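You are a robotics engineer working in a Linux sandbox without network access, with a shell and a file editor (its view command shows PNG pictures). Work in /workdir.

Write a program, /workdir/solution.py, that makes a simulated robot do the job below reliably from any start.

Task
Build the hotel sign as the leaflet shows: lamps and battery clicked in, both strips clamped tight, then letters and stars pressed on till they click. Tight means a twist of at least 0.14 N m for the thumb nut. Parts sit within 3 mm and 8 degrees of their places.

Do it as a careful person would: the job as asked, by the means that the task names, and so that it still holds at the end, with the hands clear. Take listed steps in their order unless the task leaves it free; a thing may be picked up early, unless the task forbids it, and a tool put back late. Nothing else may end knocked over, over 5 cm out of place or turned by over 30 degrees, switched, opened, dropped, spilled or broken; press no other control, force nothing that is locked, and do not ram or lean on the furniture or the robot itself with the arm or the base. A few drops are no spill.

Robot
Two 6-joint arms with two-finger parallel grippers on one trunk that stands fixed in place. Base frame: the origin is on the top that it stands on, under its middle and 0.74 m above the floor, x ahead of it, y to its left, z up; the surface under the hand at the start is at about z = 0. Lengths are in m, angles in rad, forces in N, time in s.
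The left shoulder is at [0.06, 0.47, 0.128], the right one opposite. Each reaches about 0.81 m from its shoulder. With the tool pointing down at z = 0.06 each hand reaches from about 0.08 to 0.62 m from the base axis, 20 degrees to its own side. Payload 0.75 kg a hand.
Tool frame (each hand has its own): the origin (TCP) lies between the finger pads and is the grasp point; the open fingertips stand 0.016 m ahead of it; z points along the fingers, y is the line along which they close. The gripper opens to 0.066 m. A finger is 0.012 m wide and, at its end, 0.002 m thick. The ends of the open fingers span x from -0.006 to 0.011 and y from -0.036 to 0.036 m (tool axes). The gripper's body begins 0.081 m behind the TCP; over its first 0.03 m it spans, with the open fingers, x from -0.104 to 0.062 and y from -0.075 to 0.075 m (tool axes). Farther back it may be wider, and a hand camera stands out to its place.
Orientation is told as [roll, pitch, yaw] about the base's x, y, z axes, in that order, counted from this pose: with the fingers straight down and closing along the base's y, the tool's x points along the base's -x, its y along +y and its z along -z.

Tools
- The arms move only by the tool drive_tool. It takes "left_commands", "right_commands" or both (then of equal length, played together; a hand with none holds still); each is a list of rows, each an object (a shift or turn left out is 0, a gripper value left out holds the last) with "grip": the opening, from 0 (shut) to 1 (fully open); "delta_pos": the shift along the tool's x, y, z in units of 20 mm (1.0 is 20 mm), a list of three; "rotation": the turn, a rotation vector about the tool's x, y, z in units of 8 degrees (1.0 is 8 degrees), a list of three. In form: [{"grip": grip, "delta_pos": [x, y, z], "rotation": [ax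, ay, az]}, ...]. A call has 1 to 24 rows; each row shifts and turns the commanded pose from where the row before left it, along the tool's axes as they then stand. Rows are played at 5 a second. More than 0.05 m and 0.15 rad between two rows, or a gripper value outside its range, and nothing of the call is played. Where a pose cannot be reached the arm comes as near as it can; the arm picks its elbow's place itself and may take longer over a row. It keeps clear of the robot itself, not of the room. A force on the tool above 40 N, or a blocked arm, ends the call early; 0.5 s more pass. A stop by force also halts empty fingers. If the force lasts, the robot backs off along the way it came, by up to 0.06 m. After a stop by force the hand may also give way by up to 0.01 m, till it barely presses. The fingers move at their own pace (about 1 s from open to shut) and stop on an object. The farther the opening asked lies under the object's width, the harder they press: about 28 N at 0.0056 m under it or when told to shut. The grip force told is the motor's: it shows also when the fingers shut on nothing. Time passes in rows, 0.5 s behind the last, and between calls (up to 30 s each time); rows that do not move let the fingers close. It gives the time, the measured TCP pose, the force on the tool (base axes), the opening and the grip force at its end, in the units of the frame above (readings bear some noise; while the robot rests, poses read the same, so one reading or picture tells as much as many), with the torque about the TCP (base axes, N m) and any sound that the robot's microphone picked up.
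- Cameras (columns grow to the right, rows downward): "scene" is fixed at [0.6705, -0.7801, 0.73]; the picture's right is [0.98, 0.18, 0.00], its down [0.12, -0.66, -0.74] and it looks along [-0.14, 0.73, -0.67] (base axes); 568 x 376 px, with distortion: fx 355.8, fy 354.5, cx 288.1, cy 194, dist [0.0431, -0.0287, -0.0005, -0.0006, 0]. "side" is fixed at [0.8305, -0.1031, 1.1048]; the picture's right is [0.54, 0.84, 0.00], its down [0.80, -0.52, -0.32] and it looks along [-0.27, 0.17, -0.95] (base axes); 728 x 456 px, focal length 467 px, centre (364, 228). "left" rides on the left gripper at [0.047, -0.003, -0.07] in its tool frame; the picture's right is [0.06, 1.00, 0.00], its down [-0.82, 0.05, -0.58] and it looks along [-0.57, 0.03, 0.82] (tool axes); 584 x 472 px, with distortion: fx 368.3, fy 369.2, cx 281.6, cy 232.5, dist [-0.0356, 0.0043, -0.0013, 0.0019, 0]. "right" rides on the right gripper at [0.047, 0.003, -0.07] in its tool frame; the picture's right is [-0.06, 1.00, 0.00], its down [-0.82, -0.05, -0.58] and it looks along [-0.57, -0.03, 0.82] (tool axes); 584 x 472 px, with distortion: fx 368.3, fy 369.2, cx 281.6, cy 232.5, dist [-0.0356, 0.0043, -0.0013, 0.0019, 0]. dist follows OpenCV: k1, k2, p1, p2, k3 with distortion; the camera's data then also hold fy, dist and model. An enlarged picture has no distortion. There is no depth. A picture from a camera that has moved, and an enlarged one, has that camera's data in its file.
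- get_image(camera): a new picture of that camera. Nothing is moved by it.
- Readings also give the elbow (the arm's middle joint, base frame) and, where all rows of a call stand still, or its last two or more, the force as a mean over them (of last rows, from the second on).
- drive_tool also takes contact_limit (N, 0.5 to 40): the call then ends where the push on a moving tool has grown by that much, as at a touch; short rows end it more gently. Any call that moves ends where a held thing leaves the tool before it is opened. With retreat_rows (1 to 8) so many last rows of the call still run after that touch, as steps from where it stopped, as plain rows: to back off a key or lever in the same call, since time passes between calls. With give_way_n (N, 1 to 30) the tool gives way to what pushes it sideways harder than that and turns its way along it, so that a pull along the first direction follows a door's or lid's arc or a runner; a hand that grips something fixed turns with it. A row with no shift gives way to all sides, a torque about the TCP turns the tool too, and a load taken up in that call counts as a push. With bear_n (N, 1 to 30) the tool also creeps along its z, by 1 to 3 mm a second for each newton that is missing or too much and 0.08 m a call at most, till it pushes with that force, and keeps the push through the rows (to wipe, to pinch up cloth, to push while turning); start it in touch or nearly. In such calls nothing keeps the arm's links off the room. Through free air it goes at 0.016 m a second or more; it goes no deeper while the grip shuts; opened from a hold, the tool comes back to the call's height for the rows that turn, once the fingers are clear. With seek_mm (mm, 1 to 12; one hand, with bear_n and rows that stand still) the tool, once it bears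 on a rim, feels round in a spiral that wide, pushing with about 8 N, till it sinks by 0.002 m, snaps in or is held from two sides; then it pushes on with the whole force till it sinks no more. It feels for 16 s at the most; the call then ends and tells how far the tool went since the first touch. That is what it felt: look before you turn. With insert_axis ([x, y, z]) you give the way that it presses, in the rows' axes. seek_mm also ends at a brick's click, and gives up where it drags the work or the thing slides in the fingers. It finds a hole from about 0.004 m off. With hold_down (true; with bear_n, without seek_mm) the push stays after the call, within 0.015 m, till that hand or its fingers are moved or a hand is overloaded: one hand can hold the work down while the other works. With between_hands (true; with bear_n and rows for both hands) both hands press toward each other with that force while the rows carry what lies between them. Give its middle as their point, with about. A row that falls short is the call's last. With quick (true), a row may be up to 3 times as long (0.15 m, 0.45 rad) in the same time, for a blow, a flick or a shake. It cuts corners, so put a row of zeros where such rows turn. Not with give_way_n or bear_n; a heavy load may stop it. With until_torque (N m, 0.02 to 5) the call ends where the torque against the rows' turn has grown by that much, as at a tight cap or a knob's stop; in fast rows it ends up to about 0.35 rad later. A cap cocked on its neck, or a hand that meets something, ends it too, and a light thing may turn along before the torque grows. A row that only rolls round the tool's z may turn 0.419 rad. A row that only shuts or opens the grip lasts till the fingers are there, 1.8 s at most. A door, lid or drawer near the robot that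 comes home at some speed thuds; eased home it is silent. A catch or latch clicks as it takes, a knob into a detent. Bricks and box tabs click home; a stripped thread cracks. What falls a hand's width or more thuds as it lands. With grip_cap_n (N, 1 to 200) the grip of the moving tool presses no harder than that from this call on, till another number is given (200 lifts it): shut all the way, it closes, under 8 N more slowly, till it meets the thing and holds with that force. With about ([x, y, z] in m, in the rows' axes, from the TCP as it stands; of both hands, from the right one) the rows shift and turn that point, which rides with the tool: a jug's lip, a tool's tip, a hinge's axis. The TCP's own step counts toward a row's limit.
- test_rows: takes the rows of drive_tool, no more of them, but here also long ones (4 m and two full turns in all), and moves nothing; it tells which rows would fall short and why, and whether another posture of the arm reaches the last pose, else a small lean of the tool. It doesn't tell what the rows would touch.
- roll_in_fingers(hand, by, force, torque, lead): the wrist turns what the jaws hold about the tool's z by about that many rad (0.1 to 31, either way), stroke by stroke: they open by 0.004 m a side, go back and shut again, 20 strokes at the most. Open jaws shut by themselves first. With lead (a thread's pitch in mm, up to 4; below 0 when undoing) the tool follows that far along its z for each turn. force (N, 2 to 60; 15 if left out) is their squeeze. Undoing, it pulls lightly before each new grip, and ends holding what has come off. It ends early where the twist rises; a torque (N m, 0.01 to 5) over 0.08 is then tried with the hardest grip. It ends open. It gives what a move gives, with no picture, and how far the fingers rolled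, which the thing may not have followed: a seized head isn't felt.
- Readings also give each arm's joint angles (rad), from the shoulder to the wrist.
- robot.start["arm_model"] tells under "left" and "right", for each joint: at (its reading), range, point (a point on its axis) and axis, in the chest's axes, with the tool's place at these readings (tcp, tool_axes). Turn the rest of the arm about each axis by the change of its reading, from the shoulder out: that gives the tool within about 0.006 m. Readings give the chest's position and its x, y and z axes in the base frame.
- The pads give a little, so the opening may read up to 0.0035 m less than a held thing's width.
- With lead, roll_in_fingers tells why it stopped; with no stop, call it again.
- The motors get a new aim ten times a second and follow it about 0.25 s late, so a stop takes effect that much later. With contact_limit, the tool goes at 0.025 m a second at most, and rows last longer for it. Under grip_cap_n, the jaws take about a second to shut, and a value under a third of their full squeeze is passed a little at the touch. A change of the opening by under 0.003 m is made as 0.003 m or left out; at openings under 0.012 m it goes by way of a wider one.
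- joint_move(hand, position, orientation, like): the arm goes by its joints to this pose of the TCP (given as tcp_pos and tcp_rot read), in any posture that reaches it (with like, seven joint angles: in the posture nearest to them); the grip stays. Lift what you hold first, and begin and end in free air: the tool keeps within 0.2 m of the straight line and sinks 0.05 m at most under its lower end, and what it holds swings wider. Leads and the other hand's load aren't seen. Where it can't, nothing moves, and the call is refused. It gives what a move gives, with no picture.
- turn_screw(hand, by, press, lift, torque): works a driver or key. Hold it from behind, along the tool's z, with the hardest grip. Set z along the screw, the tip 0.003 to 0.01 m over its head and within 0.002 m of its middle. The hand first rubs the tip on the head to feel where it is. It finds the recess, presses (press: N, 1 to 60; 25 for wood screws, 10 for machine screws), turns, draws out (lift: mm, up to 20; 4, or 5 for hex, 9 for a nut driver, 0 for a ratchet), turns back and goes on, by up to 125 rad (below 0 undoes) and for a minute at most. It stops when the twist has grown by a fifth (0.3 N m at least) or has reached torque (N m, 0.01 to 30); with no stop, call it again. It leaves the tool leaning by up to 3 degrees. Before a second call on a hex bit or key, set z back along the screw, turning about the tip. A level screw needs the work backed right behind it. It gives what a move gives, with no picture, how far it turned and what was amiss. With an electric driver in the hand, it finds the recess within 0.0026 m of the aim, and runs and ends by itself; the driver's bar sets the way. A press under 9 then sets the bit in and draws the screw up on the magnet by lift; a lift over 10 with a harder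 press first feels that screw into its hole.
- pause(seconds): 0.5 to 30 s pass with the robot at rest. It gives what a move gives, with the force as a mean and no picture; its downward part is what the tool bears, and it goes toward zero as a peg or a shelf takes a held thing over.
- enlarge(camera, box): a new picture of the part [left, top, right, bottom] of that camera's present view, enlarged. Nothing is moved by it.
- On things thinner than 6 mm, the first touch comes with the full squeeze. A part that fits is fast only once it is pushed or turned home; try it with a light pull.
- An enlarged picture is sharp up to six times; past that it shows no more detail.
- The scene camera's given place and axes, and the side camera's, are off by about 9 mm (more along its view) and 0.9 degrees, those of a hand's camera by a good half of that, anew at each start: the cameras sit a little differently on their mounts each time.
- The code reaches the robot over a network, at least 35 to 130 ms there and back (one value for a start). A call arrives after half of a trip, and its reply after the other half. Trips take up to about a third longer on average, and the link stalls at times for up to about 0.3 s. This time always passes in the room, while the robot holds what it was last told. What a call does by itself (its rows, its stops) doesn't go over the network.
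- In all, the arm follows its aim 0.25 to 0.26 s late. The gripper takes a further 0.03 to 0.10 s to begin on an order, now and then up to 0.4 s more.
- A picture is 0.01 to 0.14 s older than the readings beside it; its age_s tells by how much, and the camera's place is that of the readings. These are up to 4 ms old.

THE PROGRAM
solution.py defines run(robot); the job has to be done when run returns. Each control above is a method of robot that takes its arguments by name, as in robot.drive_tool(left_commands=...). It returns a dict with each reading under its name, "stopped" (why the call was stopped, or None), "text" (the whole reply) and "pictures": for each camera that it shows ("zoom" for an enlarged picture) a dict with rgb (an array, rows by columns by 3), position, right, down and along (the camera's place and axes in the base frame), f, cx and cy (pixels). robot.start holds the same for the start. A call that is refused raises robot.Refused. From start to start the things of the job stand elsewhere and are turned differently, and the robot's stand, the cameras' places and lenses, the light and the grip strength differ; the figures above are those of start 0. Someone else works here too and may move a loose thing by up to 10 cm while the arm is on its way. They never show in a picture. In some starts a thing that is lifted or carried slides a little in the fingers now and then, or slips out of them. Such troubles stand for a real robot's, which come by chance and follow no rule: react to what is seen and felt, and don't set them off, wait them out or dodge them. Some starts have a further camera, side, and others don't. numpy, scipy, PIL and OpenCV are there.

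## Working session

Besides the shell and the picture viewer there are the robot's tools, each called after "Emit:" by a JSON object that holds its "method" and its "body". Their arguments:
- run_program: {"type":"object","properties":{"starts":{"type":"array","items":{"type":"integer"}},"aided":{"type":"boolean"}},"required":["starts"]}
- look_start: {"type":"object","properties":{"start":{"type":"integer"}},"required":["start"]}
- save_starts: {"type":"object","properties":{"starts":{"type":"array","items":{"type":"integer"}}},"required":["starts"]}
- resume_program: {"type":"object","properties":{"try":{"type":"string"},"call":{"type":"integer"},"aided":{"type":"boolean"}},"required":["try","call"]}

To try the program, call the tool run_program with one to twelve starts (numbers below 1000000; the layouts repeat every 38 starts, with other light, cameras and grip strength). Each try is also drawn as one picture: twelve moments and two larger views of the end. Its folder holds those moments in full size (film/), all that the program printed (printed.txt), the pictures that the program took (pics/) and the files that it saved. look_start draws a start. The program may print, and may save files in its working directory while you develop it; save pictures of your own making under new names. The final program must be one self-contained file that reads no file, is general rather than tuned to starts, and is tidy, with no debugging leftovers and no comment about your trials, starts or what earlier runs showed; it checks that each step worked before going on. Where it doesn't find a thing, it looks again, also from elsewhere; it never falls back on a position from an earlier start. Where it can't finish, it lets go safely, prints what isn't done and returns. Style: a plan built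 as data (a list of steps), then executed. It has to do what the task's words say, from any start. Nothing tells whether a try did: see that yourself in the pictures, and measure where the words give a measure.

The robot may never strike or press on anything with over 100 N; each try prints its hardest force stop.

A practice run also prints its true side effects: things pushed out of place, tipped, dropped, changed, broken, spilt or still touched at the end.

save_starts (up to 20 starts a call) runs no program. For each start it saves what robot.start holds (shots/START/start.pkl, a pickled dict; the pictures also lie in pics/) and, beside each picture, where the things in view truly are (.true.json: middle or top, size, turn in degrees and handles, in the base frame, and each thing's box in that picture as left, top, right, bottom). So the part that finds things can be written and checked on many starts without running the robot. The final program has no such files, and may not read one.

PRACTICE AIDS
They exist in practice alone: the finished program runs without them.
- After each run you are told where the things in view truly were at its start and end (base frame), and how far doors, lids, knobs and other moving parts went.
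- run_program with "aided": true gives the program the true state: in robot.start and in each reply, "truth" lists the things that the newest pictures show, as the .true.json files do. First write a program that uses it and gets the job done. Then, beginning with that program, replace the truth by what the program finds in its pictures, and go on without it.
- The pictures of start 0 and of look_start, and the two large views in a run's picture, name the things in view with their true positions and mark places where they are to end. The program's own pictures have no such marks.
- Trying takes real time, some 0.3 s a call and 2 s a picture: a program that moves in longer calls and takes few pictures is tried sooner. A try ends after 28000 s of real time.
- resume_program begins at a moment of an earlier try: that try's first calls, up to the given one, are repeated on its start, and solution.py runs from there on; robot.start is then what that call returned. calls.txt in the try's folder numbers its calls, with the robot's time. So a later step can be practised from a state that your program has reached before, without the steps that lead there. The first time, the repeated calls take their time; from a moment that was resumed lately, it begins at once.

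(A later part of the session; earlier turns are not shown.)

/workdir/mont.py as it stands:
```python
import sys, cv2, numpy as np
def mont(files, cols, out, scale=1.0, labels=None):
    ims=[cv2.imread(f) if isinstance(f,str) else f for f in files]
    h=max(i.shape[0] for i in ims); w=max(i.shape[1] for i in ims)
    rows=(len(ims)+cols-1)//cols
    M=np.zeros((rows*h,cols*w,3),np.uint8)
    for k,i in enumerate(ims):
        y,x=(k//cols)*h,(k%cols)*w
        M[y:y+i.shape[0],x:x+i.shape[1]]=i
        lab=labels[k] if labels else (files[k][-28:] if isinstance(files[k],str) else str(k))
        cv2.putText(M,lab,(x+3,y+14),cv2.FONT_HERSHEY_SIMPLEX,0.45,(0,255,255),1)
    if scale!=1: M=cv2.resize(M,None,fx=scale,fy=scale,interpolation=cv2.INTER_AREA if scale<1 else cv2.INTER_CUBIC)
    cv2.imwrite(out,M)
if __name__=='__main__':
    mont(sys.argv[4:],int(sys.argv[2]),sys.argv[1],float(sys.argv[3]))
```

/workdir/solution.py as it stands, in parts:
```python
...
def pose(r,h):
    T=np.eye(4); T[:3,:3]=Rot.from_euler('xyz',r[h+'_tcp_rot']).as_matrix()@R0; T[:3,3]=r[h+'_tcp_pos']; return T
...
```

```bash
cd /workdir; d=$(ls -d runs/* | tail -1); cat $d/printed.txt; ls $d/pics | head -30
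```

```text
/workdir/runs/005_start3 2
zero t 0.8 real 0.62 err mm [0.1 0.2 0. ] deg [ 0.11 -0.   -0.  ] F [-3.5, -3.8, -4.3] [0.902, 0.279, 0.0, 1.236, 0.002, 1.637, 0.902] None []
time: 0.8
left_tcp_pos: [0.3117, 0.1693, 0.2687]
left_tcp_rot: [0.009, 0.005, -0.002]
left_force: [0.3, -0.2, -0.5]
left_mean force: [-0.16, 0.35, -0.11]
left_moment: [-0.08, 0.02, 0.01]
left_width: 0.066
left_gripper_force: 0.1
left_joint angles: [0.874, 0.134, 0.0, 1.265, 0.0, 1.754, 0.873]
left_elbow: [0.1239, 0.3938, 0.417]
right_tcp_pos: [0.3308, -0.1267, 0.217]
right_tcp_rot: [-0.007, 0.007, -0.002]
right_force: [-3.5, -3.8, -4.3]
right_mean force: [-2.52, -3.0, -2.77]
right_moment: [0.15, -0.14, 0.02]
right_width: 0.066
right_gripper_force: 0.0
right_joint angles: [0.902, 0.279, 0.0, 1.236, 0.002, 1.637, 0.902]
right_elbow: [0.147, -0.36, 0.4]
right joints allow a turn about the tool's z of: [2.094, -3.84]
chest position: [0.0002, 0.0, 0.1281]
chest axes: [[1.0, 0.0, 0.0], [0.0, 1.0, 0.0], [0.0, 0.0, 1.0]]
dict_keys(['stopped', 'text', 'time', 'left_tcp_pos', 'left_tcp_rot', 'left_force', 'left_mean force', 'left_moment', 'left_width', 'left_gripper_force', 'left_joint angles', 'left_elbow', 'right_tcp_pos', 'right_tcp_rot', 'right_force', 'right_mean force', 'right_moment', 'right_width', 'right_gripper_force', 'right_joint angles', 'right_elbow', "right joints allow a turn about the tool's z of", 'chest position', 'chest axes', 'pictures'])
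zero t 1.6 real 0.93 err mm [0.1 0.2 0.1] deg [ 0.11 -0.   -0.  ] F [-2.9, -2.9, -3.1] [0.902, 0.279, 0.0, 1.236, 0.002, 1.637, 0.902] None []
move t 3.0 real 1.51 err mm [-4.4 -0.7  4.3] deg [ 0.    0.23 -0.06] F [-8.0, -7.3, -3.1] [0.791, 0.428, 0.0, 1.216, 0.002, 1.499, 0.791] None []
zero t 3.9 real 0.63 err mm [-3.4  0.   4.1] deg [ 0.11 -0.   -0.11] F [-3.7, -2.9, 0.2] [0.789, 0.429, 0.0, 1.216, 0.002, 1.496, 0.791] None []
zero t 4.7 real 0.90 err mm [-3.3  0.   4.1] deg [ 0.23 -0.   -0.11] F [-3.3, -3.4, 0.2] [0.789, 0.429, 0.0, 1.215, 0.002, 1.496, 0.791] None []
x+1 t 5.5 real 0.91 err mm [-3.2 -0.7  4.1] deg [ 0.23 -0.   -0.11] F [-6.8, -6.0, -2.5] [0.787, 0.429, 0.0, 1.215, 0.003, 1.496, 0.787] None []
x+1 t 6.3 real 1.50 err mm [-2.7  0.4  3.9] deg [ 0.29 -0.11 -0.11] F [-7.7, -8.9, -3.0] [0.785, 0.435, 0.0, 1.208, 0.003, 1.496, 0.787] None []
x+1 t 7.1 real 0.91 err mm [-2.5  0.2  3.4] deg [ 0.29 -0.11 -0.11] F [-8.1, -8.2, -3.7] [0.784, 0.438, 0.0, 1.204, 0.003, 1.496, 0.785] None []
x+1 t 7.9 real 0.91 err mm [-2.1  0.7  3.8] deg [ 0.4  -0.17 -0.11] F [-9.0, -7.1, -3.3] [0.784, 0.442, 0.0, 1.197, 0.003, 1.496, 0.784] None []
x+1 t 8.7 real 0.93 err mm [-2.1 -0.1  3.4] deg [ 0.4  -0.17 -0.17] F [-7.8, -7.7, -2.5] [0.78, 0.442, 0.0, 1.197, 0.003, 1.497, 0.782] None []
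x+1 t 9.6 real 0.91 err mm [-1.6  0.7  3.5] deg [ 0.4  -0.17 -0.17] F [-9.3, -8.1, -3.3] [0.778, 0.449, 0.0, 1.187, 0.003, 1.499, 0.78] None []
x+1 t 10.4 real 0.85 err mm [-1.9  0.2  3.5] deg [ 0.4  -0.17 -0.17] F [-7.4, -8.1, -3.3] [0.777, 0.449, 0.0, 1.187, 0.003, 1.499, 0.778] None []
x+1 t 11.2 real 0.92 err mm [-1.2  0.1  3.5] deg [ 0.4  -0.17 -0.11] F [-8.3, -7.8, -4.0] [0.775, 0.454, 0.0, 1.178, 0.003, 1.503, 0.777] None []
x-1 t 12.0 real 1.14 err mm [-0.1  0.2  3.5] deg [ 0.4  -0.17 -0.11] F [-6.1, -3.8, -0.8] [0.775, 0.454, 0.0, 1.178, 0.003, 1.503, 0.777] None []
x-1 t 12.8 real 0.92 err mm [0.9 0.2 3.5] deg [ 0.4  -0.17 -0.11] F [-2.5, -2.5, -0.5] [0.775, 0.454, 0.0, 1.178, 0.003, 1.503, 0.777] None []
x-1 t 13.6 real 0.88 err mm [1.9 0.2 3.3] deg [ 0.4  -0.17 -0.11] F [2.7, 2.3, 3.0] [0.775, 0.454, 0.0, 1.178, 0.003, 1.503, 0.777] None []
x-1 t 14.4 real 0.86 err mm [2.6 0.2 3. ] deg [ 0.4  -0.12 -0.17] F [3.1, 2.3, 2.5] [0.775, 0.454, 0.0, 1.18, 0.003, 1.503, 0.778] None []
x-1 t 15.3 real 0.96 err mm [1.4 0.2 0.8] deg [ 0.11  0.17 -0.17] F [5.1, 4.8, 3.8] [0.778, 0.454, 0.0, 1.187, 0.003, 1.503, 0.782] None []
x-1 t 16.3 real 1.10 err mm [ 1.6 -0.1 -1.3] deg [-0.11  0.29 -0.23] F [5.3, 4.9, 2.2] [0.778, 0.454, 0.0, 1.194, 0.003, 1.499, 0.782] None []
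x-1 t 17.1 real 1.09 err mm [ 1.5 -0.6 -3.4] deg [-0.29  0.52 -0.17] F [7.2, 5.7, 2.3] [0.78, 0.454, 0.0, 1.201, 0.003, 1.497, 0.782] None []
x-1 t 17.9 real 0.83 err mm [ 1.2 -0.1 -3.7] deg [-0.29  0.52 -0.17] F [6.4, 5.8, 3.0] [0.782, 0.454, 0.0, 1.203, 0.003, 1.497, 0.785] None []
z-2 t 18.7 real 0.87 err mm [ 1.   0.  -3.6] deg [-0.29  0.52 -0.17] F [6.6, 6.0, 2.2] [0.782, 0.454, 0.0, 1.21, 0.003, 1.491, 0.785] None []
z-2 t 19.5 real 0.98 err mm [ 0.7 -0.2 -3.6] deg [-0.29  0.52 -0.17] F [6.3, 6.2, 3.3] [0.782, 0.454, 0.0, 1.216, 0.003, 1.484, 0.785] None []
z-2 t 20.4 real 0.90 err mm [ 1.1  0.2 -1.7] deg [-0.23  0.4  -0.17] F [4.3, 4.4, 2.3] [0.782, 0.452, 0.0, 1.216, 0.003, 1.48, 0.785] None []
z-2 t 21.2 real 0.87 err mm [ 1.2 -0.1 -1.9] deg [-0.23  0.4  -0.17] F [5.7, 5.5, 2.9] [0.782, 0.452, 0.0, 1.225, 0.003, 1.473, 0.785] None []
z-2 t 22.0 real 0.84 err mm [ 1.3  0.5 -0.9] deg [-0.11  0.29 -0.23] F [5.5, 6.1, 2.9] [0.784, 0.452, 0.0, 1.229, 0.003, 1.466, 0.785] None []
z-2 t 22.8 real 1.13 err mm [ 0.9  0.1 -1.5] deg [-0.11  0.29 -0.23] F [5.1, 5.1, 2.9] [0.784, 0.452, 0.0, 1.237, 0.003, 1.457, 0.785] None []
z+2 t 23.6 real 0.85 err mm [ 0.8  0.1 -3.6] deg [-0.11  0.4  -0.17] F [3.7, 3.8, 0.9] [0.784, 0.452, 0.0, 1.237, 0.003, 1.457, 0.785] None []
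z+2 t 24.4 real 0.78 err mm [ 0.2 -0.7 -5.6] deg [-0.29  0.52 -0.23] F [-3.4, -3.6, -3.4] [0.784, 0.452, 0.0, 1.237, 0.003, 1.461, 0.785] None []
z+2 t 25.3 real 0.72 err mm [-0.3 -1.3 -7.5] deg [-0.4   0.75 -0.17] F [-4.1, -4.4, -2.9] [0.784, 0.452, 0.0, 1.237, 0.003, 1.466, 0.785] None []
z+2 t 26.1 real 0.86 err mm [ 0.  -0.8 -6.7] deg [-0.29  0.63 -0.23] F [-3.7, -2.7, -4.7] [0.784, 0.452, 0.0, 1.229, 0.003, 1.473, 0.785] None []
z+2 t 26.9 real 0.84 err mm [ 0.1 -0.4 -6.8] deg [-0.4   0.63 -0.17] F [-3.4, -4.3, -3.6] [0.784, 0.452, 0.0, 1.222, 0.003, 1.48, 0.785] None []
z+2 t 27.8 real 0.71 err mm [ 0.1 -0.5 -6.8] deg [-0.4   0.63 -0.17] F [-3.3, -4.0, -4.4] [0.784, 0.452, 0.0, 1.216, 0.003, 1.487, 0.785] None []
1.034348726272583 taken dict_keys(['stopped', 'text', 'taken', 'pictures'])
0.8634226322174072 1.93 times; it has an f, cx and cy of its own dict_keys(['stopped', 'text', '1.93 times; it has an f, cx and cy of its own', 'pictures'])
1.364901065826416 time: 29.6
left_tcp_pos: [0.3115, 0.1692, 0.2689]
left_tcp_rot: [0.011, 0.005, -0.002]
left_force: [-0.5, 0.6, -0.3]
left_mean force: [-0.17, 0.18, -0.24]
left_moment: [-0.03, 0.02, 0.0]
left_width: 0.066
left_gripper_force: 0.2
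left_joint angles: [0.876, 0.134, 0.0, 1.265, -0.002, 1.754, 0.873]
left_elbow: [0.1232, 0.3941, 0.4171]
right_tcp_pos: [0.4001, -0.1304, 0.1437]
right_tcp_rot: [-0.005, 0.01, -0.004]
right_force: [0.1, 0.0, -1.9]
right_mean force: [-2.64, -2.67, -3.45]
right_moment: [0.12, -0.13, 0.03]
right_width: 0.066
right_gripper_force: 0.0
right_joint angles: [0.784, 0.452, 0.0, 1.215, 0.003, 1.487, 0.785]
right_elbow: [0.191, -0.34, 0.372]
chest position: [0.0002, 0.0, 0.1281]
chest axes: [[1.0, 0.0, 0.0], [0.0, 1.0, 0.0], [0.0, 0.0, 1.0]] dict_keys(['stopped', 'text', 'time', 'left_tcp_pos', 'left_tcp_rot', 'left_force', 'left_mean force', 'left_moment', 'left_width', 'left_gripper_force', 'left_joint angles', 'left_elbow', 'right_tcp_pos', 'right_tcp_rot', 'right_force', 'right_mean force', 'right_moment', 'right_width', 'right_gripper_force', 'right_joint angles', 'right_elbow', 'chest position', 'chest axes', 'pictures'])
{'stopped': None, 'text': 'right hand would fall short: row 2 (row 2: the arm is stretched; short by 0.09 m and 0.0 rad; no clear posture reaches the last pose from here)', 'right hand would fall short': 'row 2 (row 2: the arm is stretched; short by 0.09 m and 0.0 rad; no clear posture reaches the last pose from here)', 'pictures': {}}
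down t 31.1 real 1.31 err mm [2.1 1.6 9. ] deg [ 0.57 -0.4  -0.17] F [1.2, 0.8, 3.3] [0.784, 0.501, 0.0, 1.389, 0.003, 1.239, 0.785] None []
close t 32.9 real 1.41 err mm [0.9 1.4 7. ] deg [ 0.69 -0.06  0.23] F [0.4, 0.9, 2.6] [0.784, 0.501, 0.0, 1.395, 0.007, 1.236, 0.777] None []
close t 34.2 real 1.12 err mm [1.  1.3 5.9] deg [ 0.52 -0.11  0.17] F [-5.0, -5.3, -0.2] [0.784, 0.503, 0.0, 1.395, 0.007, 1.236, 0.777] None []
time: 34.2
left_tcp_pos: [0.3115, 0.1692, 0.2689]
left_tcp_rot: [0.011, 0.005, -0.002]
left_force: [0.7, 0.4, -0.2]
left_mean force: [0.13, 0.2, -0.27]
left_moment: [-0.03, -0.01, -0.04]
left_width: 0.066
left_gripper_force: 0.0
left_joint angles: [0.876, 0.134, 0.0, 1.265, -0.002, 1.754, 0.873]
left_elbow: [0.1232, 0.3941, 0.4171]
right_tcp_pos: [0.401, -0.1287, 0.0659]
right_tcp_rot: [0.009, -0.002, 0.003]
right_force: [-5.0, -5.3, -0.2]
right_mean force: [-3.42, -3.63, 0.56]
right_moment: [0.19, -0.1, -0.03]
right_width: 0.0
right_gripper_force: 22.3
right_joint angles: [0.784, 0.503, 0.0, 1.395, 0.007, 1.236, 0.777]
right_elbow: [0.1991, -0.3308, 0.3618]
right joints allow a turn about the tool's z of: [2.269, -3.84]
chest position: [0.0002, 0.0, 0.1281]
chest axes: [[1.0, 0.0, 0.0], [0.0, 1.0, 0.0], [0.0, 0.0, 1.0]]
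000_left.json
000_left.png
000_right.json
000_right.png
000_scene.json
000_scene.png
000_side.json
000_side.png
039_right.json
039_right.png
040_zoom.json
040_zoom.png
044_right.json
044_right.png
045_scene.json
045_scene.png
047_right.json
047_right.png
049_right.json
049_right.png
```

```bash
cd /workdir/runs/005_start3/pics; python3 ../../../mont.py ../../../tmp/m.png 3 1 039_right.png 040_zoom.png 044_right.png 047_right.png 049_right.png 045_scene.png
```

```text
(no output)
```

View /workdir/tmp/m.png

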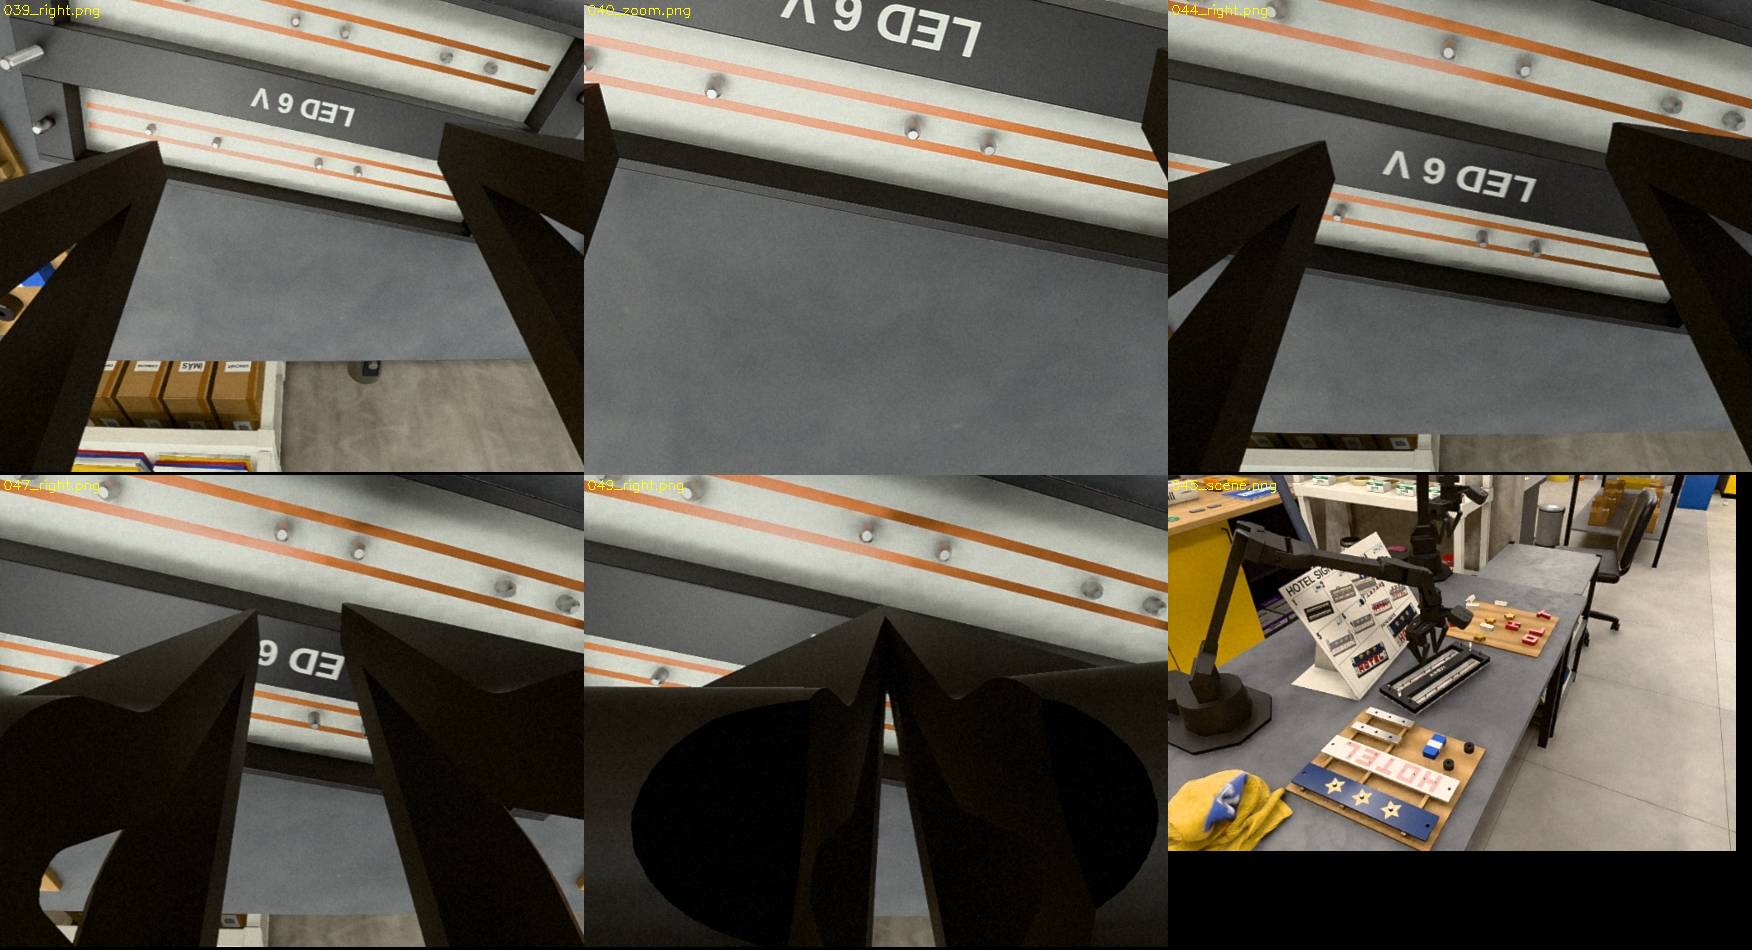

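```bash
mkdir -p /workdir/src /workdir/exp; cd /workdir; cat > exp/base.py <<'E'
import numpy as np, cv2, pickle, time, os, math
from scipy.spatial.transform import Rotation as Rot
DOWN=np.diag([-1.,1,-1])
def rz(a): c,s=math.cos(a),math.sin(a); return np.array([[c,-s,0],[s,c,0],[0,0,1.]])
def ry(a): c,s=math.cos(a),math.sin(a); return np.array([[c,0,s],[0,1.,0],[-s,0,c]])
def rx(a): c,s=math.cos(a),math.sin(a); return np.array([[1.,0,0],[0,c,-s],[0,s,c]])
def rexp(v): return cv2.Rodrigues(np.asarray(v,float))[0]
def rlog(R): return Rot.from_matrix(R).as_rotvec()
def frame(R=None,p=(0,0,0)):
    T=np.eye(4); T[:3,3]=p
    if R is not None: T[:3,:3]=R
    return T
def inv(T): return frame(T[:3,:3].T,-T[:3,:3].T@T[:3,3])
def wrap(a): return (a+np.pi)%(2*np.pi)-np.pi
def tool(p,yaw=0,tilt=0):
    return frame(rz(np.radians(yaw))@DOWN@ry(np.radians(tilt)),p)
class Arm:
    def __init__(s,robot,name):
        s.robot,s.name=robot,name
        m=robot.start['arm_model'][name]; P=np.array(m['point'])
        s.sh=P[1]+[0,0,robot.start['chest position'][2]]
        s.l1=np.linalg.norm(P[3]-P[1]); s.l2=np.linalg.norm(P[5]-P[3]); s.l3=np.linalg.norm(m['tcp']-P[5])
        s.read(robot.start); s.cmd=s.pose.copy()
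    def read(s,r):
        s.r=r
        s.pose=frame(Rot.from_euler('xyz',r[s.name+'_tcp_rot']).as_matrix()@DOWN,r[s.name+'_tcp_pos'])
    def ik(s,T):
        w=T[:3,3]-s.l3*T[:3,2]-s.sh; az=math.atan2(w[1],w[0]); r=math.hypot(w[0],w[1]); d=math.hypot(r,w[2])
        el=math.acos(np.clip((d*d-s.l1**2-s.l2**2)/(2*s.l1*s.l2),-1,1))
        sh=math.atan2(r,w[2])-math.atan2(s.l2*math.sin(el),s.l1+s.l2*math.cos(el))
        M=(rz(az)@ry(sh+el)).T@T[:3,:3]
        return np.array([az,sh,el,math.atan2(M[1,2],M[0,2]),math.acos(np.clip(M[2,2],-1,1)),math.atan2(M[2,1],-M[2,0])])
    def fk(s,q):
        A=rz(q[0]); R=A@ry(q[1]+q[2])@rz(q[3])@ry(q[4])@rz(q[5])
        return frame(R,s.sh+A@(s.l1*ry(q[1])[:,2]+s.l2*ry(q[1]+q[2])[:,2])+s.l3*R[:,2])
    def play(s,poses,grip=None,tag='',**k):
        rows=[];A=s.cmd
        for B in poses:
            D=inv(A)@B; row={'delta_pos':list(D[:3,3]/0.02),'rotation':list(rlog(D[:3,:3])/np.radians(8))}
            if grip is not None: row['grip']=grip
            rows.append(row);A=B
        for i in range(0,len(rows),24):
            r=s.robot.drive_tool(**{s.name+'_commands':rows[i:i+24]},**k)
        s.cmd=A; s.read(r)
        print(s.name[0],tag,'t',r['time'],'p',np.round(s.pose[:3,3]*1000,1),'e',np.round((s.pose[:3,3]-A[:3,3])*1000,1),'dq',np.round((s.ik(A)-s.ik(s.pose))*1000,1),'F',r[s.name+'_force'],'w',r[s.name+'_width'],r[s.name+'_gripper_force'],r['stopped'],[ (k,v) for k,v in r.items() if not k.startswith(('left','right','chest','time','text','stopped','pictures','truth'))])
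        return r
    def go(s,B,grip=None,tag='',step=0.04,joint=True,**k):
        qa,qb=s.ik(s.cmd),s.ik(B)
        for n in range(1,100):
            if joint: P=[s.fk(qa+(qb-qa)*i/n) for i in range(n+1)]
            else:
                rv=rlog(s.cmd[:3,:3].T@B[:3,:3]); P=[frame(s.cmd[:3,:3]@rexp(rv*i/n),s.cmd[:3,3]+(B[:3,3]-s.cmd[:3,3])*i/n) for i in range(n+1)]
            P[0]=s.cmd
            f=3 if k.get('quick') else 1
            if all(np.linalg.norm((inv(a)@b)[:3,3])<step*f and np.linalg.norm(rlog((inv(a)@b)[:3,:3]))<0.145*f for a,b in zip(P,P[1:])): break
        return s.play(P[1:],grip,tag,**k)
    def view(s,target,dist,yaw,tilt=0):
        R=tool((0,0,0),yaw,tilt)[:3,:3]
        return frame(R,np.array(target)-R@(np.array([0.047,0,-0.07])+dist*np.array([-0.57,0,0.82])))
    def snap(s,name,box=None):
        r=s.robot.enlarge(camera=s.name,box=box) if box else s.robot.get_image(camera=s.name)
        p=list(r['pictures'].values())[0]; p['tcp']=s.pose.copy(); p['width']=s.r[s.name+'_width']; p['hand']=s.name; p['truth']=r.get('truth')
        pickle.dump(p,open(name+'.pkl','wb')); cv2.imwrite(name+'.png',p['rgb'][:,:,::-1]); return p
E
cat > exp/e1.py <<'E'
def run(robot):
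    t0=time.time()
    R=Arm(robot,'right'); L=Arm(robot,'left')
    T={}
    for t in robot.start['truth']: T.setdefault(t['name'],[]).append(t)
    def shots(A,name,c,views):
        for i,(off,dist,yaw,tilt) in enumerate(views):
            V=A.view(np.array(c)+off,dist,yaw,tilt); q=A.ik(V)
            if q[2]<0.15 or abs(q[5])>3.0 or V[2,3]<0.06: print('skip',name,i,q,V[:3,3]); continue
            A.go(V,quick=True,tag=name); A.play([V])
            A.snap(f'{name}_{i}')
    c=T['light box case'][0]; a=np.radians(c['yaw']); u=np.array([np.cos(a),np.sin(a),0]); o=np.zeros(3)
    shots(R,'case',c['centre'],[(o,0.34,90,0),(o,0.33,-120,-25),(0.1*u,0.16,0,0),(0.1*u,0.16,-90,0),(0.1*u,0.16,-125,-25),(0.0*u,0.16,-120,-20),(-0.1*u,0.16,-120,-20),(-0.1*u,0.16,0,10),(-0.1*u,0.16,70,10),(0.1*u,0.16,150,0)])
    c=T['letter strip'][0]['centre']; u=np.array([1.,0,0])
    shots(R,'ls',c,[(o,0.3,0,0),(o,0.3,160,-25),(o,0.15,90,0),(0.09*u,0.15,90,0),(-0.09*u,0.15,90,0),(-0.09*u,0.15,150,-25),(o,0.15,150,-25),(0.09*u,0.15,150,-25),(0.09*u,0.15,0,0)])
    c=T['star strip'][0]['centre']
    shots(R,'ss',c,[(o,0.14,0,0),(o,0.14,150,-25),(o,0.15,90,0)])
    shots(R,'bar',T['clamp bar'][0]['centre'],[(o,0.17,0,0),(o,0.17,150,-25),(o,0.17,90,0)])
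    shots(R,'bat',T['battery pack'][0]['centre'],[(o,0.14,0,0),(o,0.14,150,-25),(o,0.14,90,0)])
    shots(R,'nut',T['thumb nut'][0]['centre'],[(o,0.13,0,0),(o,0.13,150,-25)])
    R.go(tool((0.3,-0.4,0.2)),quick=True)
    shots(L,'all',(0.48,0.24,0),[(o,0.35,0,0),(o,0.35,-160,-25)])
    shots(L,'lamp',T['lamp module'][0]['centre'],[(o,0.14,0,0),(o,0.14,130,-25),(o,0.14,-90,0)])
    for n,c in [('h',(0.517,0.195,0.013)),('o',(0.588,0.136,0.013)),('t',(0.586,0.302,0.013)),('e',(0.348,0.139,0.013)),('l',(0.59,0.2,0.013)),('s',(0.485,0.245,0.013))]:
        shots(L,n,c,[(o,0.14,0,0),(o,0.14,-90,0),(o,0.14,165,-25)])
    print('real',time.time()-t0)
E
cat exp/base.py exp/e1.py > solution.py
```

```text
(no output)
```

Emit:
{"method": "run_program", "body": {"starts": [3,25,32], "aided": true}}

```text
start 3: the program ran to its end; ended at 40 s after 49 calls; force stops 0; side effects: none; picture: runs/006_start3/film.png
truly, at the start (base frame, m): light box case middle [0.424, -0.127, 0.024], turned -106.0 degrees; letter strip middle [0.48, -0.443, 0.022], turned 180.0 degrees; star strip middle [0.48, -0.525, 0.022], turned 180.0 degrees; clamp bar middle [0.41, -0.379, 0.02], turned 90.0 degrees; clamp bar middle [0.41, -0.327, 0.02], turned 90.0 degrees; lamp module middle [0.448, 0.153, 0.013], turned -6.0 degrees; lamp module middle [0.324, 0.314, 0.01], turned -88.0 degrees; lamp module middle [0.429, 0.33, 0.01], turned -172.0 degrees; lamp module middle [0.352, 0.264, 0.013], turned -165.0 degrees; battery pack middle [0.535, -0.355, 0.014], turned 90.0 degrees; thumb nut middle [0.582, -0.386, 0.013], turned 121.0 degrees; thumb nut middle [0.6, -0.328, 0.013], turned 90.0 degrees; h-shaped letter middle [0.517, 0.195, 0.013], turned 90.0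 degrees; o-shaped letter middle [0.588, 0.136, 0.013], turned -97.0 degrees; t-shaped letter middle [0.586, 0.302, 0.013], turned 69.0 degrees; e-shaped letter middle [0.348, 0.139, 0.013], turned 125.0 degrees
truly, at the end (base frame, m): light box case middle [0.424, -0.127, 0.024], turned -106.0 degrees; letter strip middle [0.48, -0.443, 0.022], turned 180.0 degrees; star strip middle [0.48, -0.525, 0.022], turned 180.0 degrees; clamp bar middle [0.41, -0.379, 0.02], turned 90.0 degrees; clamp bar middle [0.41, -0.327, 0.02], turned 90.0 degrees; lamp module middle [0.448, 0.153, 0.013], turned -6.0 degrees; lamp module middle [0.324, 0.314, 0.01], turned -88.0 degrees; lamp module middle [0.429, 0.33, 0.01], turned -172.0 degrees; lamp module middle [0.352, 0.264, 0.013], turned -165.0 degrees; battery pack middle [0.535, -0.355, 0.014], turned 90.0 degrees; thumb nut middle [0.582, -0.386, 0.013], turned 121.0 degrees; thumb nut middle [0.6, -0.328, 0.013], turned 90.0 degrees; h-shaped letter middle [0.517, 0.195, 0.013], turned 90.0 degrees; o-shaped letter middle [0.588, 0.136, 0.013], turned -97.0 degrees; t-shaped letter middle [0.586, 0.302, 0.013], turned 69.0 degrees; e-shaped letter middle [0.348, 0.139, 0.013], turned 125.0 degrees
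 [6.5, -5.5, 2.5] w 0.066 0.1 None []
skip all 1 [-0.1695895   1.32105528  0.         -0.26001378  2.18909318  2.51119853] [0.69605422 0.31863731 0.1322195 ]
skip lamp 0 [-0.7286309   0.69292598  1.23870755  0.          1.20995913 -0.7286309 ] [0.4152 0.153  0.0578]
skip lamp 1 [-0.72429633  1.42530229  0.          0.07457838  2.1471338  -2.96625442] [0.47927817 0.11572413 0.03974071]
skip lamp 2 [-0.63218994  0.70878047  1.21173487  0.          1.22107732  0.93860639] [0.448  0.1858 0.0578]
skip h 0 [-0.57516451  0.79285863  1.06607687  0.          1.28265715 -0.57516451] [0.4842 0.195  0.0578]
skip h 1 [-0.4873415   0.83579632  0.99009124  0.          1.3157051   1.08345483] [0.517  0.2278 0.0578]
skip h 2 [-0.48616973  1.43181077  0.         -0.11141165  2.13366024  2.87801062] [0.56400214 0.18240582 0.03974071]
skip o 0 [-0.59338888  1.35743326  0.          0.          1.78415939 -0.59338888] [0.5552 0.136  0.0578]
skip o 1 [-0.51841154  1.36103107  0.          0.          1.78056159  1.05238479] [0.588  0.1688 0.0578]
skip o 2 [-0.51139584  1.44835524  0.         -0.1222728   2.11431241  2.85108247] [0.63500214 0.12340582 0.03974071]
skip t 0 [-0.32830545  0.85037672  0.96405661  0.          1.32715932 -0.32830545] [0.5532 0.302  0.0578]
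skip t 1 [-0.25158807  0.94195859  0.79798476  0.          1.40164931  1.31920826] [0.586  0.3348 0.0578]
skip t 2 [-0.29995775  1.4363904   0.         -0.01915591  2.14117232  3.09666233] [0.63300214 0.28940582 0.03974071]
skip e 0 [-0.91399202  0.51583768  1.52791659  0.          1.09783839 -0.91399202] [0.3152 0.139  0.0578]
skip e 1 [-0.80279661  0.50598436  1.54329561  0.          1.09231268  0.76799971] [0.348  0.1718 0.0578]
skip e 2 [-0.72015621  1.02520307  0.76768653 -0.19091971  1.74167981  2.68823486] [0.39500214 0.12640582 0.03974071]
skip l 0 [-0.49748474  1.05767838  0.58230365  0.          1.50161063 -0.49748474] [0.5572 0.2    0.0578]
skip l 1 [-0.42081228  1.16265396  0.38144159  0.          1.5974971   1.14998405] [0.59   0.2328 0.0578]
skip l 2 [-0.43303705  1.44378784  0.         -0.08489358  2.12690186  2.94123682] [0.63700214 0.18740582 0.03974071]
skip s 0 [-0.52084689  0.61773126  1.36432818  0.          1.15953321 -0.52084689] [0.4522 0.245  0.0578]
skip s 1 [-0.42471124  0.66211134  1.29065683  0.          1.18882449  1.14608508] [0.485  0.2778 0.0578]
skip s 2 [-0.43829591  1.42039348  0.         -0.08876785  2.14975651  2.93267747] [0.53200214 0.23240582 0.03974071]
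real 64.66279220581055

start 25: the program ran to its end; ended at 31 s after 43 calls; force stops 0; side effects: none; picture: runs/006_start25/film.png
truly, at the start (base frame, m): light box case middle [0.453, -0.04, 0.024], turned 24.0 degrees; letter strip middle [0.48, -0.393, 0.022], turned 180.0 degrees; star strip middle [0.48, -0.475, 0.022], turned 180.0 degrees; clamp bar middle [0.41, -0.329, 0.02], turned 90.0 degrees; clamp bar middle [0.41, -0.277, 0.02], turned 90.0 degrees; lamp module middle [0.358, 0.13, 0.013], turned 151.0 degrees; lamp module middle [0.319, 0.332, 0.01], turned 76.0 degrees; lamp module middle [0.371, 0.302, 0.013], turned -175.0 degrees; lamp module middle [0.304, 0.241, 0.007], turned 4.0 degrees; battery pack middle [0.535, -0.305, 0.014], turned 90.0 degrees; thumb nut middle [0.629, -0.324, 0.013], turned -104.0 degrees; thumb nut middle [0.6, -0.278, 0.013], turned 90.0 degrees; h-shaped letter middle [0.517, 0.245, 0.013], turned 90.0 degrees; o-shaped letter middle [0.64, 0.377, 0.011], turned -73.0 degrees; t-shaped letter middle [0.566, 0.318, 0.013], turned -113.0 degrees; e-shaped letter middle [0.574, 0.128, 0.013], turned 68.0 degrees
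truly, at the end (base frame, m): light box case middle [0.453, -0.04, 0.024], turned 24.0 degrees; letter strip middle [0.48, -0.393, 0.022], turned 180.0 degrees; star strip middle [0.48, -0.475, 0.022], turned 180.0 degrees; clamp bar middle [0.41, -0.329, 0.02], turned 90.0 degrees; clamp bar middle [0.41, -0.277, 0.02], turned 90.0 degrees; lamp module middle [0.358, 0.13, 0.013], turned 151.0 degrees; lamp module middle [0.319, 0.332, 0.01], turned 76.0 degrees; lamp module middle [0.371, 0.302, 0.013], turned -175.0 degrees; lamp module middle [0.304, 0.241, 0.007], turned 4.0 degrees; battery pack middle [0.535, -0.305, 0.014], turned 90.0 degrees; thumb nut middle [0.629, -0.324, 0.013], turned -104.0 degrees; thumb nut middle [0.6, -0.278, 0.013], turned 90.0 degrees; h-shaped letter middle [0.517, 0.245, 0.013], turned 90.0 degrees; o-shaped letter middle [0.64, 0.377, 0.011], turned -73.0 degrees; t-shaped letter middle [0.566, 0.318, 0.013], turned -113.0 degrees; e-shaped letter middle [0.574, 0.128, 0.013], turned 68.0 degrees
 [7.8, -5.5, 4.2] w 0.066 0.1 None []
skip all 1 [-0.16959019  1.32066972  0.         -0.26008461  2.18946561  2.51107606] [0.69605422 0.31863731 0.1322195 ]
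skip lamp 0 [-0.90837003  0.55436976  1.46583208  0.          1.12139082 -0.90837003] [0.3252 0.13   0.0578]
skip lamp 1 [-0.8560297   1.20505644  0.42056999  0.00757434  1.95223563 -3.12369639] [0.38927817 0.09272413 0.03974071]
skip lamp 2 [-0.80059858  0.54489366  1.48091875  0.          1.11578025  0.77019775] [0.358  0.1628 0.0578]
skip h 0 [-0.57516451  0.79270383  1.06524936  0.          1.28363947 -0.57516451] [0.4842 0.195  0.0578]
skip h 1 [-0.4873415   0.83568068  0.98920894  0.          1.31670304  1.08345483] [0.517  0.2278 0.0578]
skip h 2 [-0.48617007  1.43136949  0.         -0.11144278  2.13409875  2.8779522 ] [0.56400214 0.18240582 0.03974071]
skip o 0 [-0.59338888  1.35695738  0.          0.          1.78463527 -0.59338888] [0.5552 0.136  0.0578]
skip o 1 [-0.51841154  1.36056273  0.          0.          1.78102993  1.05238479] [0.588  0.1688 0.0578]
skip o 2 [-0.51139617  1.44796538  0.         -0.1223017   2.11469932  2.85102652] [0.63500214 0.12340582 0.03974071]
skip t 0 [-0.32830545  0.85027535  0.96315328  0.          1.32816402 -0.32830545] [0.5532 0.302  0.0578]
skip t 1 [-0.25158807  0.94196295  0.79691148  0.          1.40271823  1.31920826] [0.586  0.3348 0.0578]
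skip t 2 [-0.29995781  1.4359633   0.         -0.01916119  2.14159934  3.09665254] [0.63300214 0.28940582 0.03974071]
skip e 0 [-0.91399202  0.51548206  1.52728188  0.          1.09882872 -0.91399202] [0.3152 0.139  0.0578]
skip e 1 [-0.80279661  0.5056223   1.54266439  0.          1.09330596  0.76799971] [0.348  0.1718 0.0578]
skip e 2 [-0.72015702  1.02513403  0.76675318 -0.19095294  1.74266383  2.68804102] [0.39500214 0.12640582 0.03974071]
skip l 0 [-0.49748474  1.05788999  0.58085462  0.          1.50284805 -0.49748474] [0.5572 0.2    0.0578]
skip l 1 [-0.42081228  1.16324888  0.37924624  0.          1.59909754  1.14998405] [0.59   0.2328 0.0578]
skip l 2 [-0.43303729  1.44338374  0.         -0.084915    2.12730449  2.94119619] [0.63700214 0.18740582 0.03974071]
skip s 0 [-0.52084689  0.61744362  1.3636464   0.          1.16050264 -0.52084689] [0.4522 0.245  0.0578]
skip s 1 [-0.42471124  0.66185469  1.28994724  0.          1.18979072  1.14608508] [0.485  0.2778 0.0578]
skip s 2 [-0.4382962   1.41991699  0.         -0.08879563  2.15023109  2.93262665] [0.53200214 0.23240582 0.03974071]
real 51.17213702201843

start 32: the program ran to its end; ended at 32 s after 43 calls; force stops 0; side effects: none; picture: runs/006_start32/film.png
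truly, at the start (base frame, m): light box case middle [0.466, -0.037, 0.024], turned 30.0 degrees; letter strip middle [0.48, -0.393, 0.022], turned 180.0 degrees; star strip middle [0.48, -0.475, 0.022], turned 180.0 degrees; clamp bar middle [0.425, -0.331, 0.02], turned -105.0 degrees; clamp bar middle [0.41, -0.277, 0.02], turned 90.0 degrees; lamp module middle [0.353, 0.153, 0.013], turned 105.0 degrees; lamp module middle [0.371, 0.27, 0.013], turned 178.0 degrees; lamp module middle [0.309, 0.318, 0.01], turned 28.0 degrees; lamp module middle [0.387, 0.308, 0.013], turned 13.0 degrees; battery pack middle [0.513, -0.308, 0.014], turned 91.0 degrees; thumb nut middle [0.576, -0.324, 0.013], turned -17.0 degrees; thumb nut middle [0.6, -0.278, 0.013], turned 90.0 degrees; h-shaped letter middle [0.517, 0.245, 0.013], turned 90.0 degrees; o-shaped letter middle [0.612, 0.133, 0.013], turned 100.0 degrees; t-shaped letter middle [0.605, 0.283, 0.013], turned -29.0 degrees; e-shaped letter middle [0.339, 0.218, 0.013], turned -155.0 degrees
truly, at the end (base frame, m): light box case middle [0.466, -0.037, 0.024], turned 30.0 degrees; letter strip middle [0.48, -0.393, 0.022], turned 180.0 degrees; star strip middle [0.48, -0.475, 0.022], turned 180.0 degrees; clamp bar middle [0.425, -0.331, 0.02], turned -105.0 degrees; clamp bar middle [0.41, -0.277, 0.02], turned 90.0 degrees; lamp module middle [0.353, 0.153, 0.013], turned 105.0 degrees; lamp module middle [0.371, 0.27, 0.013], turned 178.0 degrees; lamp module middle [0.309, 0.318, 0.01], turned 28.0 degrees; lamp module middle [0.387, 0.308, 0.013], turned 13.0 degrees; battery pack middle [0.513, -0.308, 0.014], turned 91.0 degrees; thumb nut middle [0.576, -0.324, 0.013], turned -17.0 degrees; thumb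 nut middle [0.6, -0.278, 0.013], turned 90.0 degrees; h-shaped letter middle [0.517, 0.245, 0.013], turned 90.0 degrees; o-shaped letter middle [0.612, 0.133, 0.013], turned 100.0 degrees; t-shaped letter middle [0.605, 0.283, 0.013], turned -29.0 degrees; e-shaped letter middle [0.339, 0.218, 0.013], turned -155.0 degrees
 [7.4, -6.7, 2.4] w 0.066 0.0 None []
skip all 1 [-0.16959013  1.32092821  0.         -0.26003728  2.18921583  2.51115771] [0.69605422 0.31863731 0.1322195 ]
skip lamp 0 [-0.88348845  0.49297033  1.56305021  0.          1.08557212 -0.88348845] [0.3202 0.153  0.0578]
skip lamp 1 [-0.83601661  1.07637996  0.66995294  0.01602604  1.83130288 -3.10424745] [0.38427817 0.11572413 0.03974071]
skip lamp 2 [-0.77015333  0.48741026  1.57162963  0.          1.08255277  0.800643  ] [0.353  0.1858 0.0578]
skip h 0 [-0.57516451  0.7928503   1.06570099  0.          1.28304137 -0.57516451] [0.4842 0.195  0.0578]
skip h 1 [-0.4873415   0.83580637  0.98968773  0.          1.31609855  1.08345483] [0.517  0.2278 0.0578]
skip h 2 [-0.48617004  1.43166541  0.         -0.11142199  2.13380466  2.87799115] [0.56400214 0.18240582 0.03974071]
skip o 0 [-0.59338888  1.35727684  0.          0.          1.78431582 -0.59338888] [0.5552 0.136  0.0578]
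skip o 1 [-0.51841154  1.36087712  0.          0.          1.78071553  1.05238479] [0.588  0.1688 0.0578]
skip o 2 [-0.51139614  1.44822683  0.         -0.1222824   2.11443982  2.85106382] [0.63500214 0.12340582 0.03974071]
skip t 0 [-0.32830545  0.85039351  0.96364258  0.          1.32755656 -0.32830545] [0.5532 0.302  0.0578]
skip t 1 [-0.25158807  0.94202559  0.79748672  0.          1.40208034  1.31920826] [0.586  0.3348 0.0578]
skip t 2 [-0.2999578   1.43624972  0.         -0.01915767  2.14131298  3.09665907] [0.63300214 0.28940582 0.03974071]
skip e 0 [-0.91399202  0.51573811  1.52764383  0.          1.09821071 -0.91399202] [0.3152 0.139  0.0578]
skip e 1 [-0.80279661  0.50588197  1.54302498  0.          1.09268571  0.76799971] [0.348  0.1718 0.0578]
skip e 2 [-0.72015695  1.02524682  0.7672325  -0.19093344  1.74208249  2.68815513] [0.39500214 0.12640582 0.03974071]
skip l 0 [-0.49748474  1.05784454  0.58162315  0.          1.50212496 -0.49748474] [0.5572 0.2    0.0578]
skip l 1 [-0.42081228  1.16300334  0.38040346  0.          1.59818586  1.14998405] [0.59   0.2328 0.0578]
skip l 2 [-0.43303727  1.44365474  0.         -0.0849007   2.12703447  2.94122328] [0.63700214 0.18740582 0.03974071]
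skip s 0 [-0.52084689  0.61766189  1.36402853  0.          1.15990224 -0.52084689] [0.4522 0.245  0.0578]
skip s 1 [-0.42471124  0.66205598  1.2903421   0.          1.18919457  1.14608508] [0.485  0.2778 0.0578]
skip s 2 [-0.43829618  1.42023651  0.         -0.08877708  2.14991284  2.93266053] [0.53200214 0.23240582 0.03974071]
real 53.58502960205078
```

```bash
cd /workdir; ls runs; d=$(ls -d runs/*start3 | tail -1); grep -v '^r  t' $d/printed.txt | cut -c1-170 | head -50; ls $d/*.pkl | wc -l
```

```text
003_start1
004_start1
005_start3
006_start25
006_start3
006_start32
r case t 1.4 p [ 426.9 -269.2  225.2] e [ 2.9  4.6 -7.6] dq [ -2.5 -26.3  11.2  -8.3   0.2 -11.8] F [7.4, 4.4, 0.7] w 0.066 0.0 None []
skip case 1 [ 0.86407437  1.32373362  0.         -0.09870444  2.24538682  2.9135255 ] [0.53032863 0.05716658 0.14617391]
r case t 3.8 p [ 352.6 -223.4   82.2] e [ 0.4 -0.3 -3. ] dq [  4.  -14.9  10.   -5.9 -12.6  16.5] F [7.6, 5.6, -0.9] w 0.066 0.1 None []
r case t 6.2 p [ 395.5 -179.8   87.8] e [-0.9 -0.9  2.6] dq [  1.4  12.6 -10.6  -3.1   7.   12.2] F [-7.7, -6.1, -1.7] w 0.066 0.0 None []
r case t 8.1 p [ 434.8 -168.2   64.2] e [0.6 0.9 3.4] dq [ 1.9 13.1 -8.5 -7.  11.5  8.2] F [-9.9, -8.9, -2.0] w 0.066 0.0 None []
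skip case 5 [ 0.81572377  1.37239698  0.         -0.09144541  2.10782083  2.87674892] [ 0.45523302 -0.07290282  0.0663919 ]
skip case 6 [ 0.87966425  1.39686728  0.         -0.06567456  2.08835565  2.95146268] [0.48279676 0.02322335 0.0663919 ]
skip case 7 [0.84034074 1.30495234 0.         0.13971129 1.95036724 0.88478488] [ 0.4186625  -0.03087383  0.09194548]
skip case 8 [ 0.84370789  1.30515317  0.         -0.07047565  1.99793539 -0.40203646] [ 0.44031085 -0.06179088  0.09194548]
r case t 12.1 p [ 435.1 -243.3   75.7] e [ 0.4  1.9 -9.5] dq [ -2.3 -31.1  14.8  -2.4  -8.8  -8.3] F [9.0, 7.3, -0.4] w 0.066 0.1 None []
r ls t 15.2 p [ 358.4 -443.2  193.2] e [ 2.4 -0.2 -4.8] dq [ 13.  -13.5  -2.7 -17.6  10.4  20.3] F [6.7, 0.6, 0.6] w 0.066 0.0 None []
skip ls 1 [-0.097119    1.30853636  0.          0.13611795  2.25267676 -2.82628426] [ 0.65549979 -0.5068767   0.12910551]
r ls t 17.8 p [ 476.6 -479.    76.1] e [-3.4  2.5  1.1] dq [  1.8   5.6  -4.7 -17.2 -11.3   3. ] F [-7.4, 0.8, -0.4] w 0.066 0.1 None []
r ls t 19.6 p [ 567.4 -481.2   74.7] e [-2.6  0.3 -0.3] dq [  6.6   5.4 -10.6 -18.3  -0.3   9. ] F [-10.0, -0.2, -1.0] w 0.066 0.1 None []
r ls t 21.6 p [ 398.1 -480.3   71.2] e [ 8.1  1.2 -3.8] dq [  5.2 -41.7  39.2 -18.6 -17.2  14.8] F [6.2, 0.1, -0.9] w 0.066 0.1 None []
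skip ls 5 [-0.09655282  0.65815841  1.38059883  0.17633067  1.50525254 -2.76209882] [ 0.439616   -0.47164581  0.05376351]
skip ls 6 [-0.08061716  0.96819521  0.82681322  0.18490116  1.7423993  -2.70358521] [ 0.529616   -0.47164581  0.05376351]
skip ls 7 [-0.06918933  1.40417608  0.          0.21968191  2.12325729 -2.60815127] [ 0.619616   -0.47164581  0.05376351]
r ls t 24.0 p [ 529.1 -443.5   76.1] e [-2.4 -0.5  1.1] dq [  8.    9.6 -12.1 -17.9   3.1  24.7] F [-9.1, -1.2, -1.4] w 0.066 0.0 None []
r ss t 25.7 p [ 449.9 -520.3   60. ] e [ 2.7  4.7 -6.8] dq [ -2.5 -32.8  22.8 -22.6 -18.3  11.7] F [7.0, -2.5, 0.5] w 0.066 0.0 None []
skip ss 1 [-0.22327533  0.99241776  0.79872395  0.12783985  1.7679234  -2.84278828] [ 0.52214096 -0.5493301   0.04874071]
r ss t 28.0 p [ 478.2 -560.    73.6] e [-1.8  3.5 -1.4] dq [  3.4   2.8  -9.6 -24.4   1.8   6.3] F [-8.6, 1.9, -1.3] w 0.066 0.0 None []
r bar t 30.4 p [ 363.8 -382.    84.4] e [ 3.7 -3.  -5. ] dq [ 20.9 -23.    8.5 -15.2   3.6  33.1] F [7.3, 2.2, 0.1] w 0.066 0.1 None []
r bar t 33.6 p [ 472.7 -412.3   61.9] e [-1.9  4.   0.1] dq [ -3.6   7.5 -13.9 -13.1   9.3  -2.7] F [-9.8, 0.5, -0.8] w 0.066 0.0 None []
r bar t 35.7 p [ 411.6 -427.8   80.9] e [ 1.6  1.1 -8.5] dq [ 11.7 -30.8   8.7 -28.1   0.2  32.9] F [7.0, 0.3, 0.1] w 0.066 0.0 None []
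skip bat 0 [0.25442737 0.63111885 1.33864976 0.         1.17182404 0.25442737] [ 0.5022 -0.355   0.0588]
skip bat 1 [ 0.08193414  1.27123826  0.2882927   0.26053156  1.93656142 -2.48618668] [ 0.57714096 -0.3793301   0.04074071]
skip bat 2 [ 0.17135554  0.71132351  1.20386529  0.          1.22640386 -1.39944079] [ 0.535  -0.3878  0.0588]
skip nut 0 [0.16812895 0.78944989 1.10073494 0.         1.25140782 0.16812895] [ 0.5549 -0.386   0.0496]
skip nut 1 [ 0.03457817  1.43263542  0.          0.25798345  2.07131032 -2.50066485] [ 0.61666593 -0.40601438  0.03471791]
l all t 38.9 p [331.4 237.2 212.5] e [ 3.9 -2.8 -4.5] dq [ -2.2 -25.   14.6   1.9  -2.6  -0.3] F [6.5, -5.1, 2.2] w 0.066 0.0 None []
l  t 39.7 p [331.  240.  210.2] e [ 3.5  0.  -6.8] dq [ -7.4 -18.4  -0.9   1.8   6.4  -3.6] F [6.5, -5.5, 2.5] w 0.066 0.1 None []
skip all 1 [-0.1695895   1.32105528  0.         -0.26001378  2.18909318  2.51119853] [0.69605422 0.31863731 0.1322195 ]
skip lamp 0 [-0.7286309   0.69292598  1.23870755  0.          1.20995913 -0.7286309 ] [0.4152 0.153  0.0578]
skip lamp 1 [-0.72429633  1.42530229  0.          0.07457838  2.1471338  -2.96625442] [0.47927817 0.11572413 0.03974071]
skip lamp 2 [-0.63218994  0.70878047  1.21173487  0.          1.22107732  0.93860639] [0.448  0.1858 0.0578]
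skip h 0 [-0.57516451  0.79285863  1.06607687  0.          1.28265715 -0.57516451] [0.4842 0.195  0.0578]
skip h 1 [-0.4873415   0.83579632  0.99009124  0.          1.3157051   1.08345483] [0.517  0.2278 0.0578]
skip h 2 [-0.48616973  1.43181077  0.         -0.11141165  2.13366024  2.87801062] [0.56400214 0.18240582 0.03974071]
skip o 0 [-0.59338888  1.35743326  0.          0.          1.78415939 -0.59338888] [0.5552 0.136  0.0578]
skip o 1 [-0.51841154  1.36103107  0.          0.          1.78056159  1.05238479] [0.588  0.1688 0.0578]
skip o 2 [-0.51139584  1.44835524  0.         -0.1222728   2.11431241  2.85108247] [0.63500214 0.12340582 0.03974071]
skip t 0 [-0.32830545  0.85037672  0.96405661  0.          1.32715932 -0.32830545] [0.5532 0.302  0.0578]
skip t 1 [-0.25158807  0.94195859  0.79798476  0.          1.40164931  1.31920826] [0.586  0.3348 0.0578]
skip t 2 [-0.29995775  1.4363904   0.         -0.01915591  2.14117232  3.09666233] [0.63300214 0.28940582 0.03974071]
skip e 0 [-0.91399202  0.51583768  1.52791659  0.          1.09783839 -0.91399202] [0.3152 0.139  0.0578]
skip e 1 [-0.80279661  0.50598436  1.54329561  0.          1.09231268  0.76799971] [0.348  0.1718 0.0578]
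skip e 2 [-0.72015621  1.02520307  0.76768653 -0.19091971  1.74167981  2.68823486] [0.39500214 0.12640582 0.03974071]
skip l 0 [-0.49748474  1.05767838  0.58230365  0.          1.50161063 -0.49748474] [0.5572 0.2    0.0578]
skip l 1 [-0.42081228  1.16265396  0.38144159  0.          1.5974971   1.14998405] [0.59   0.2328 0.0578]
16
```

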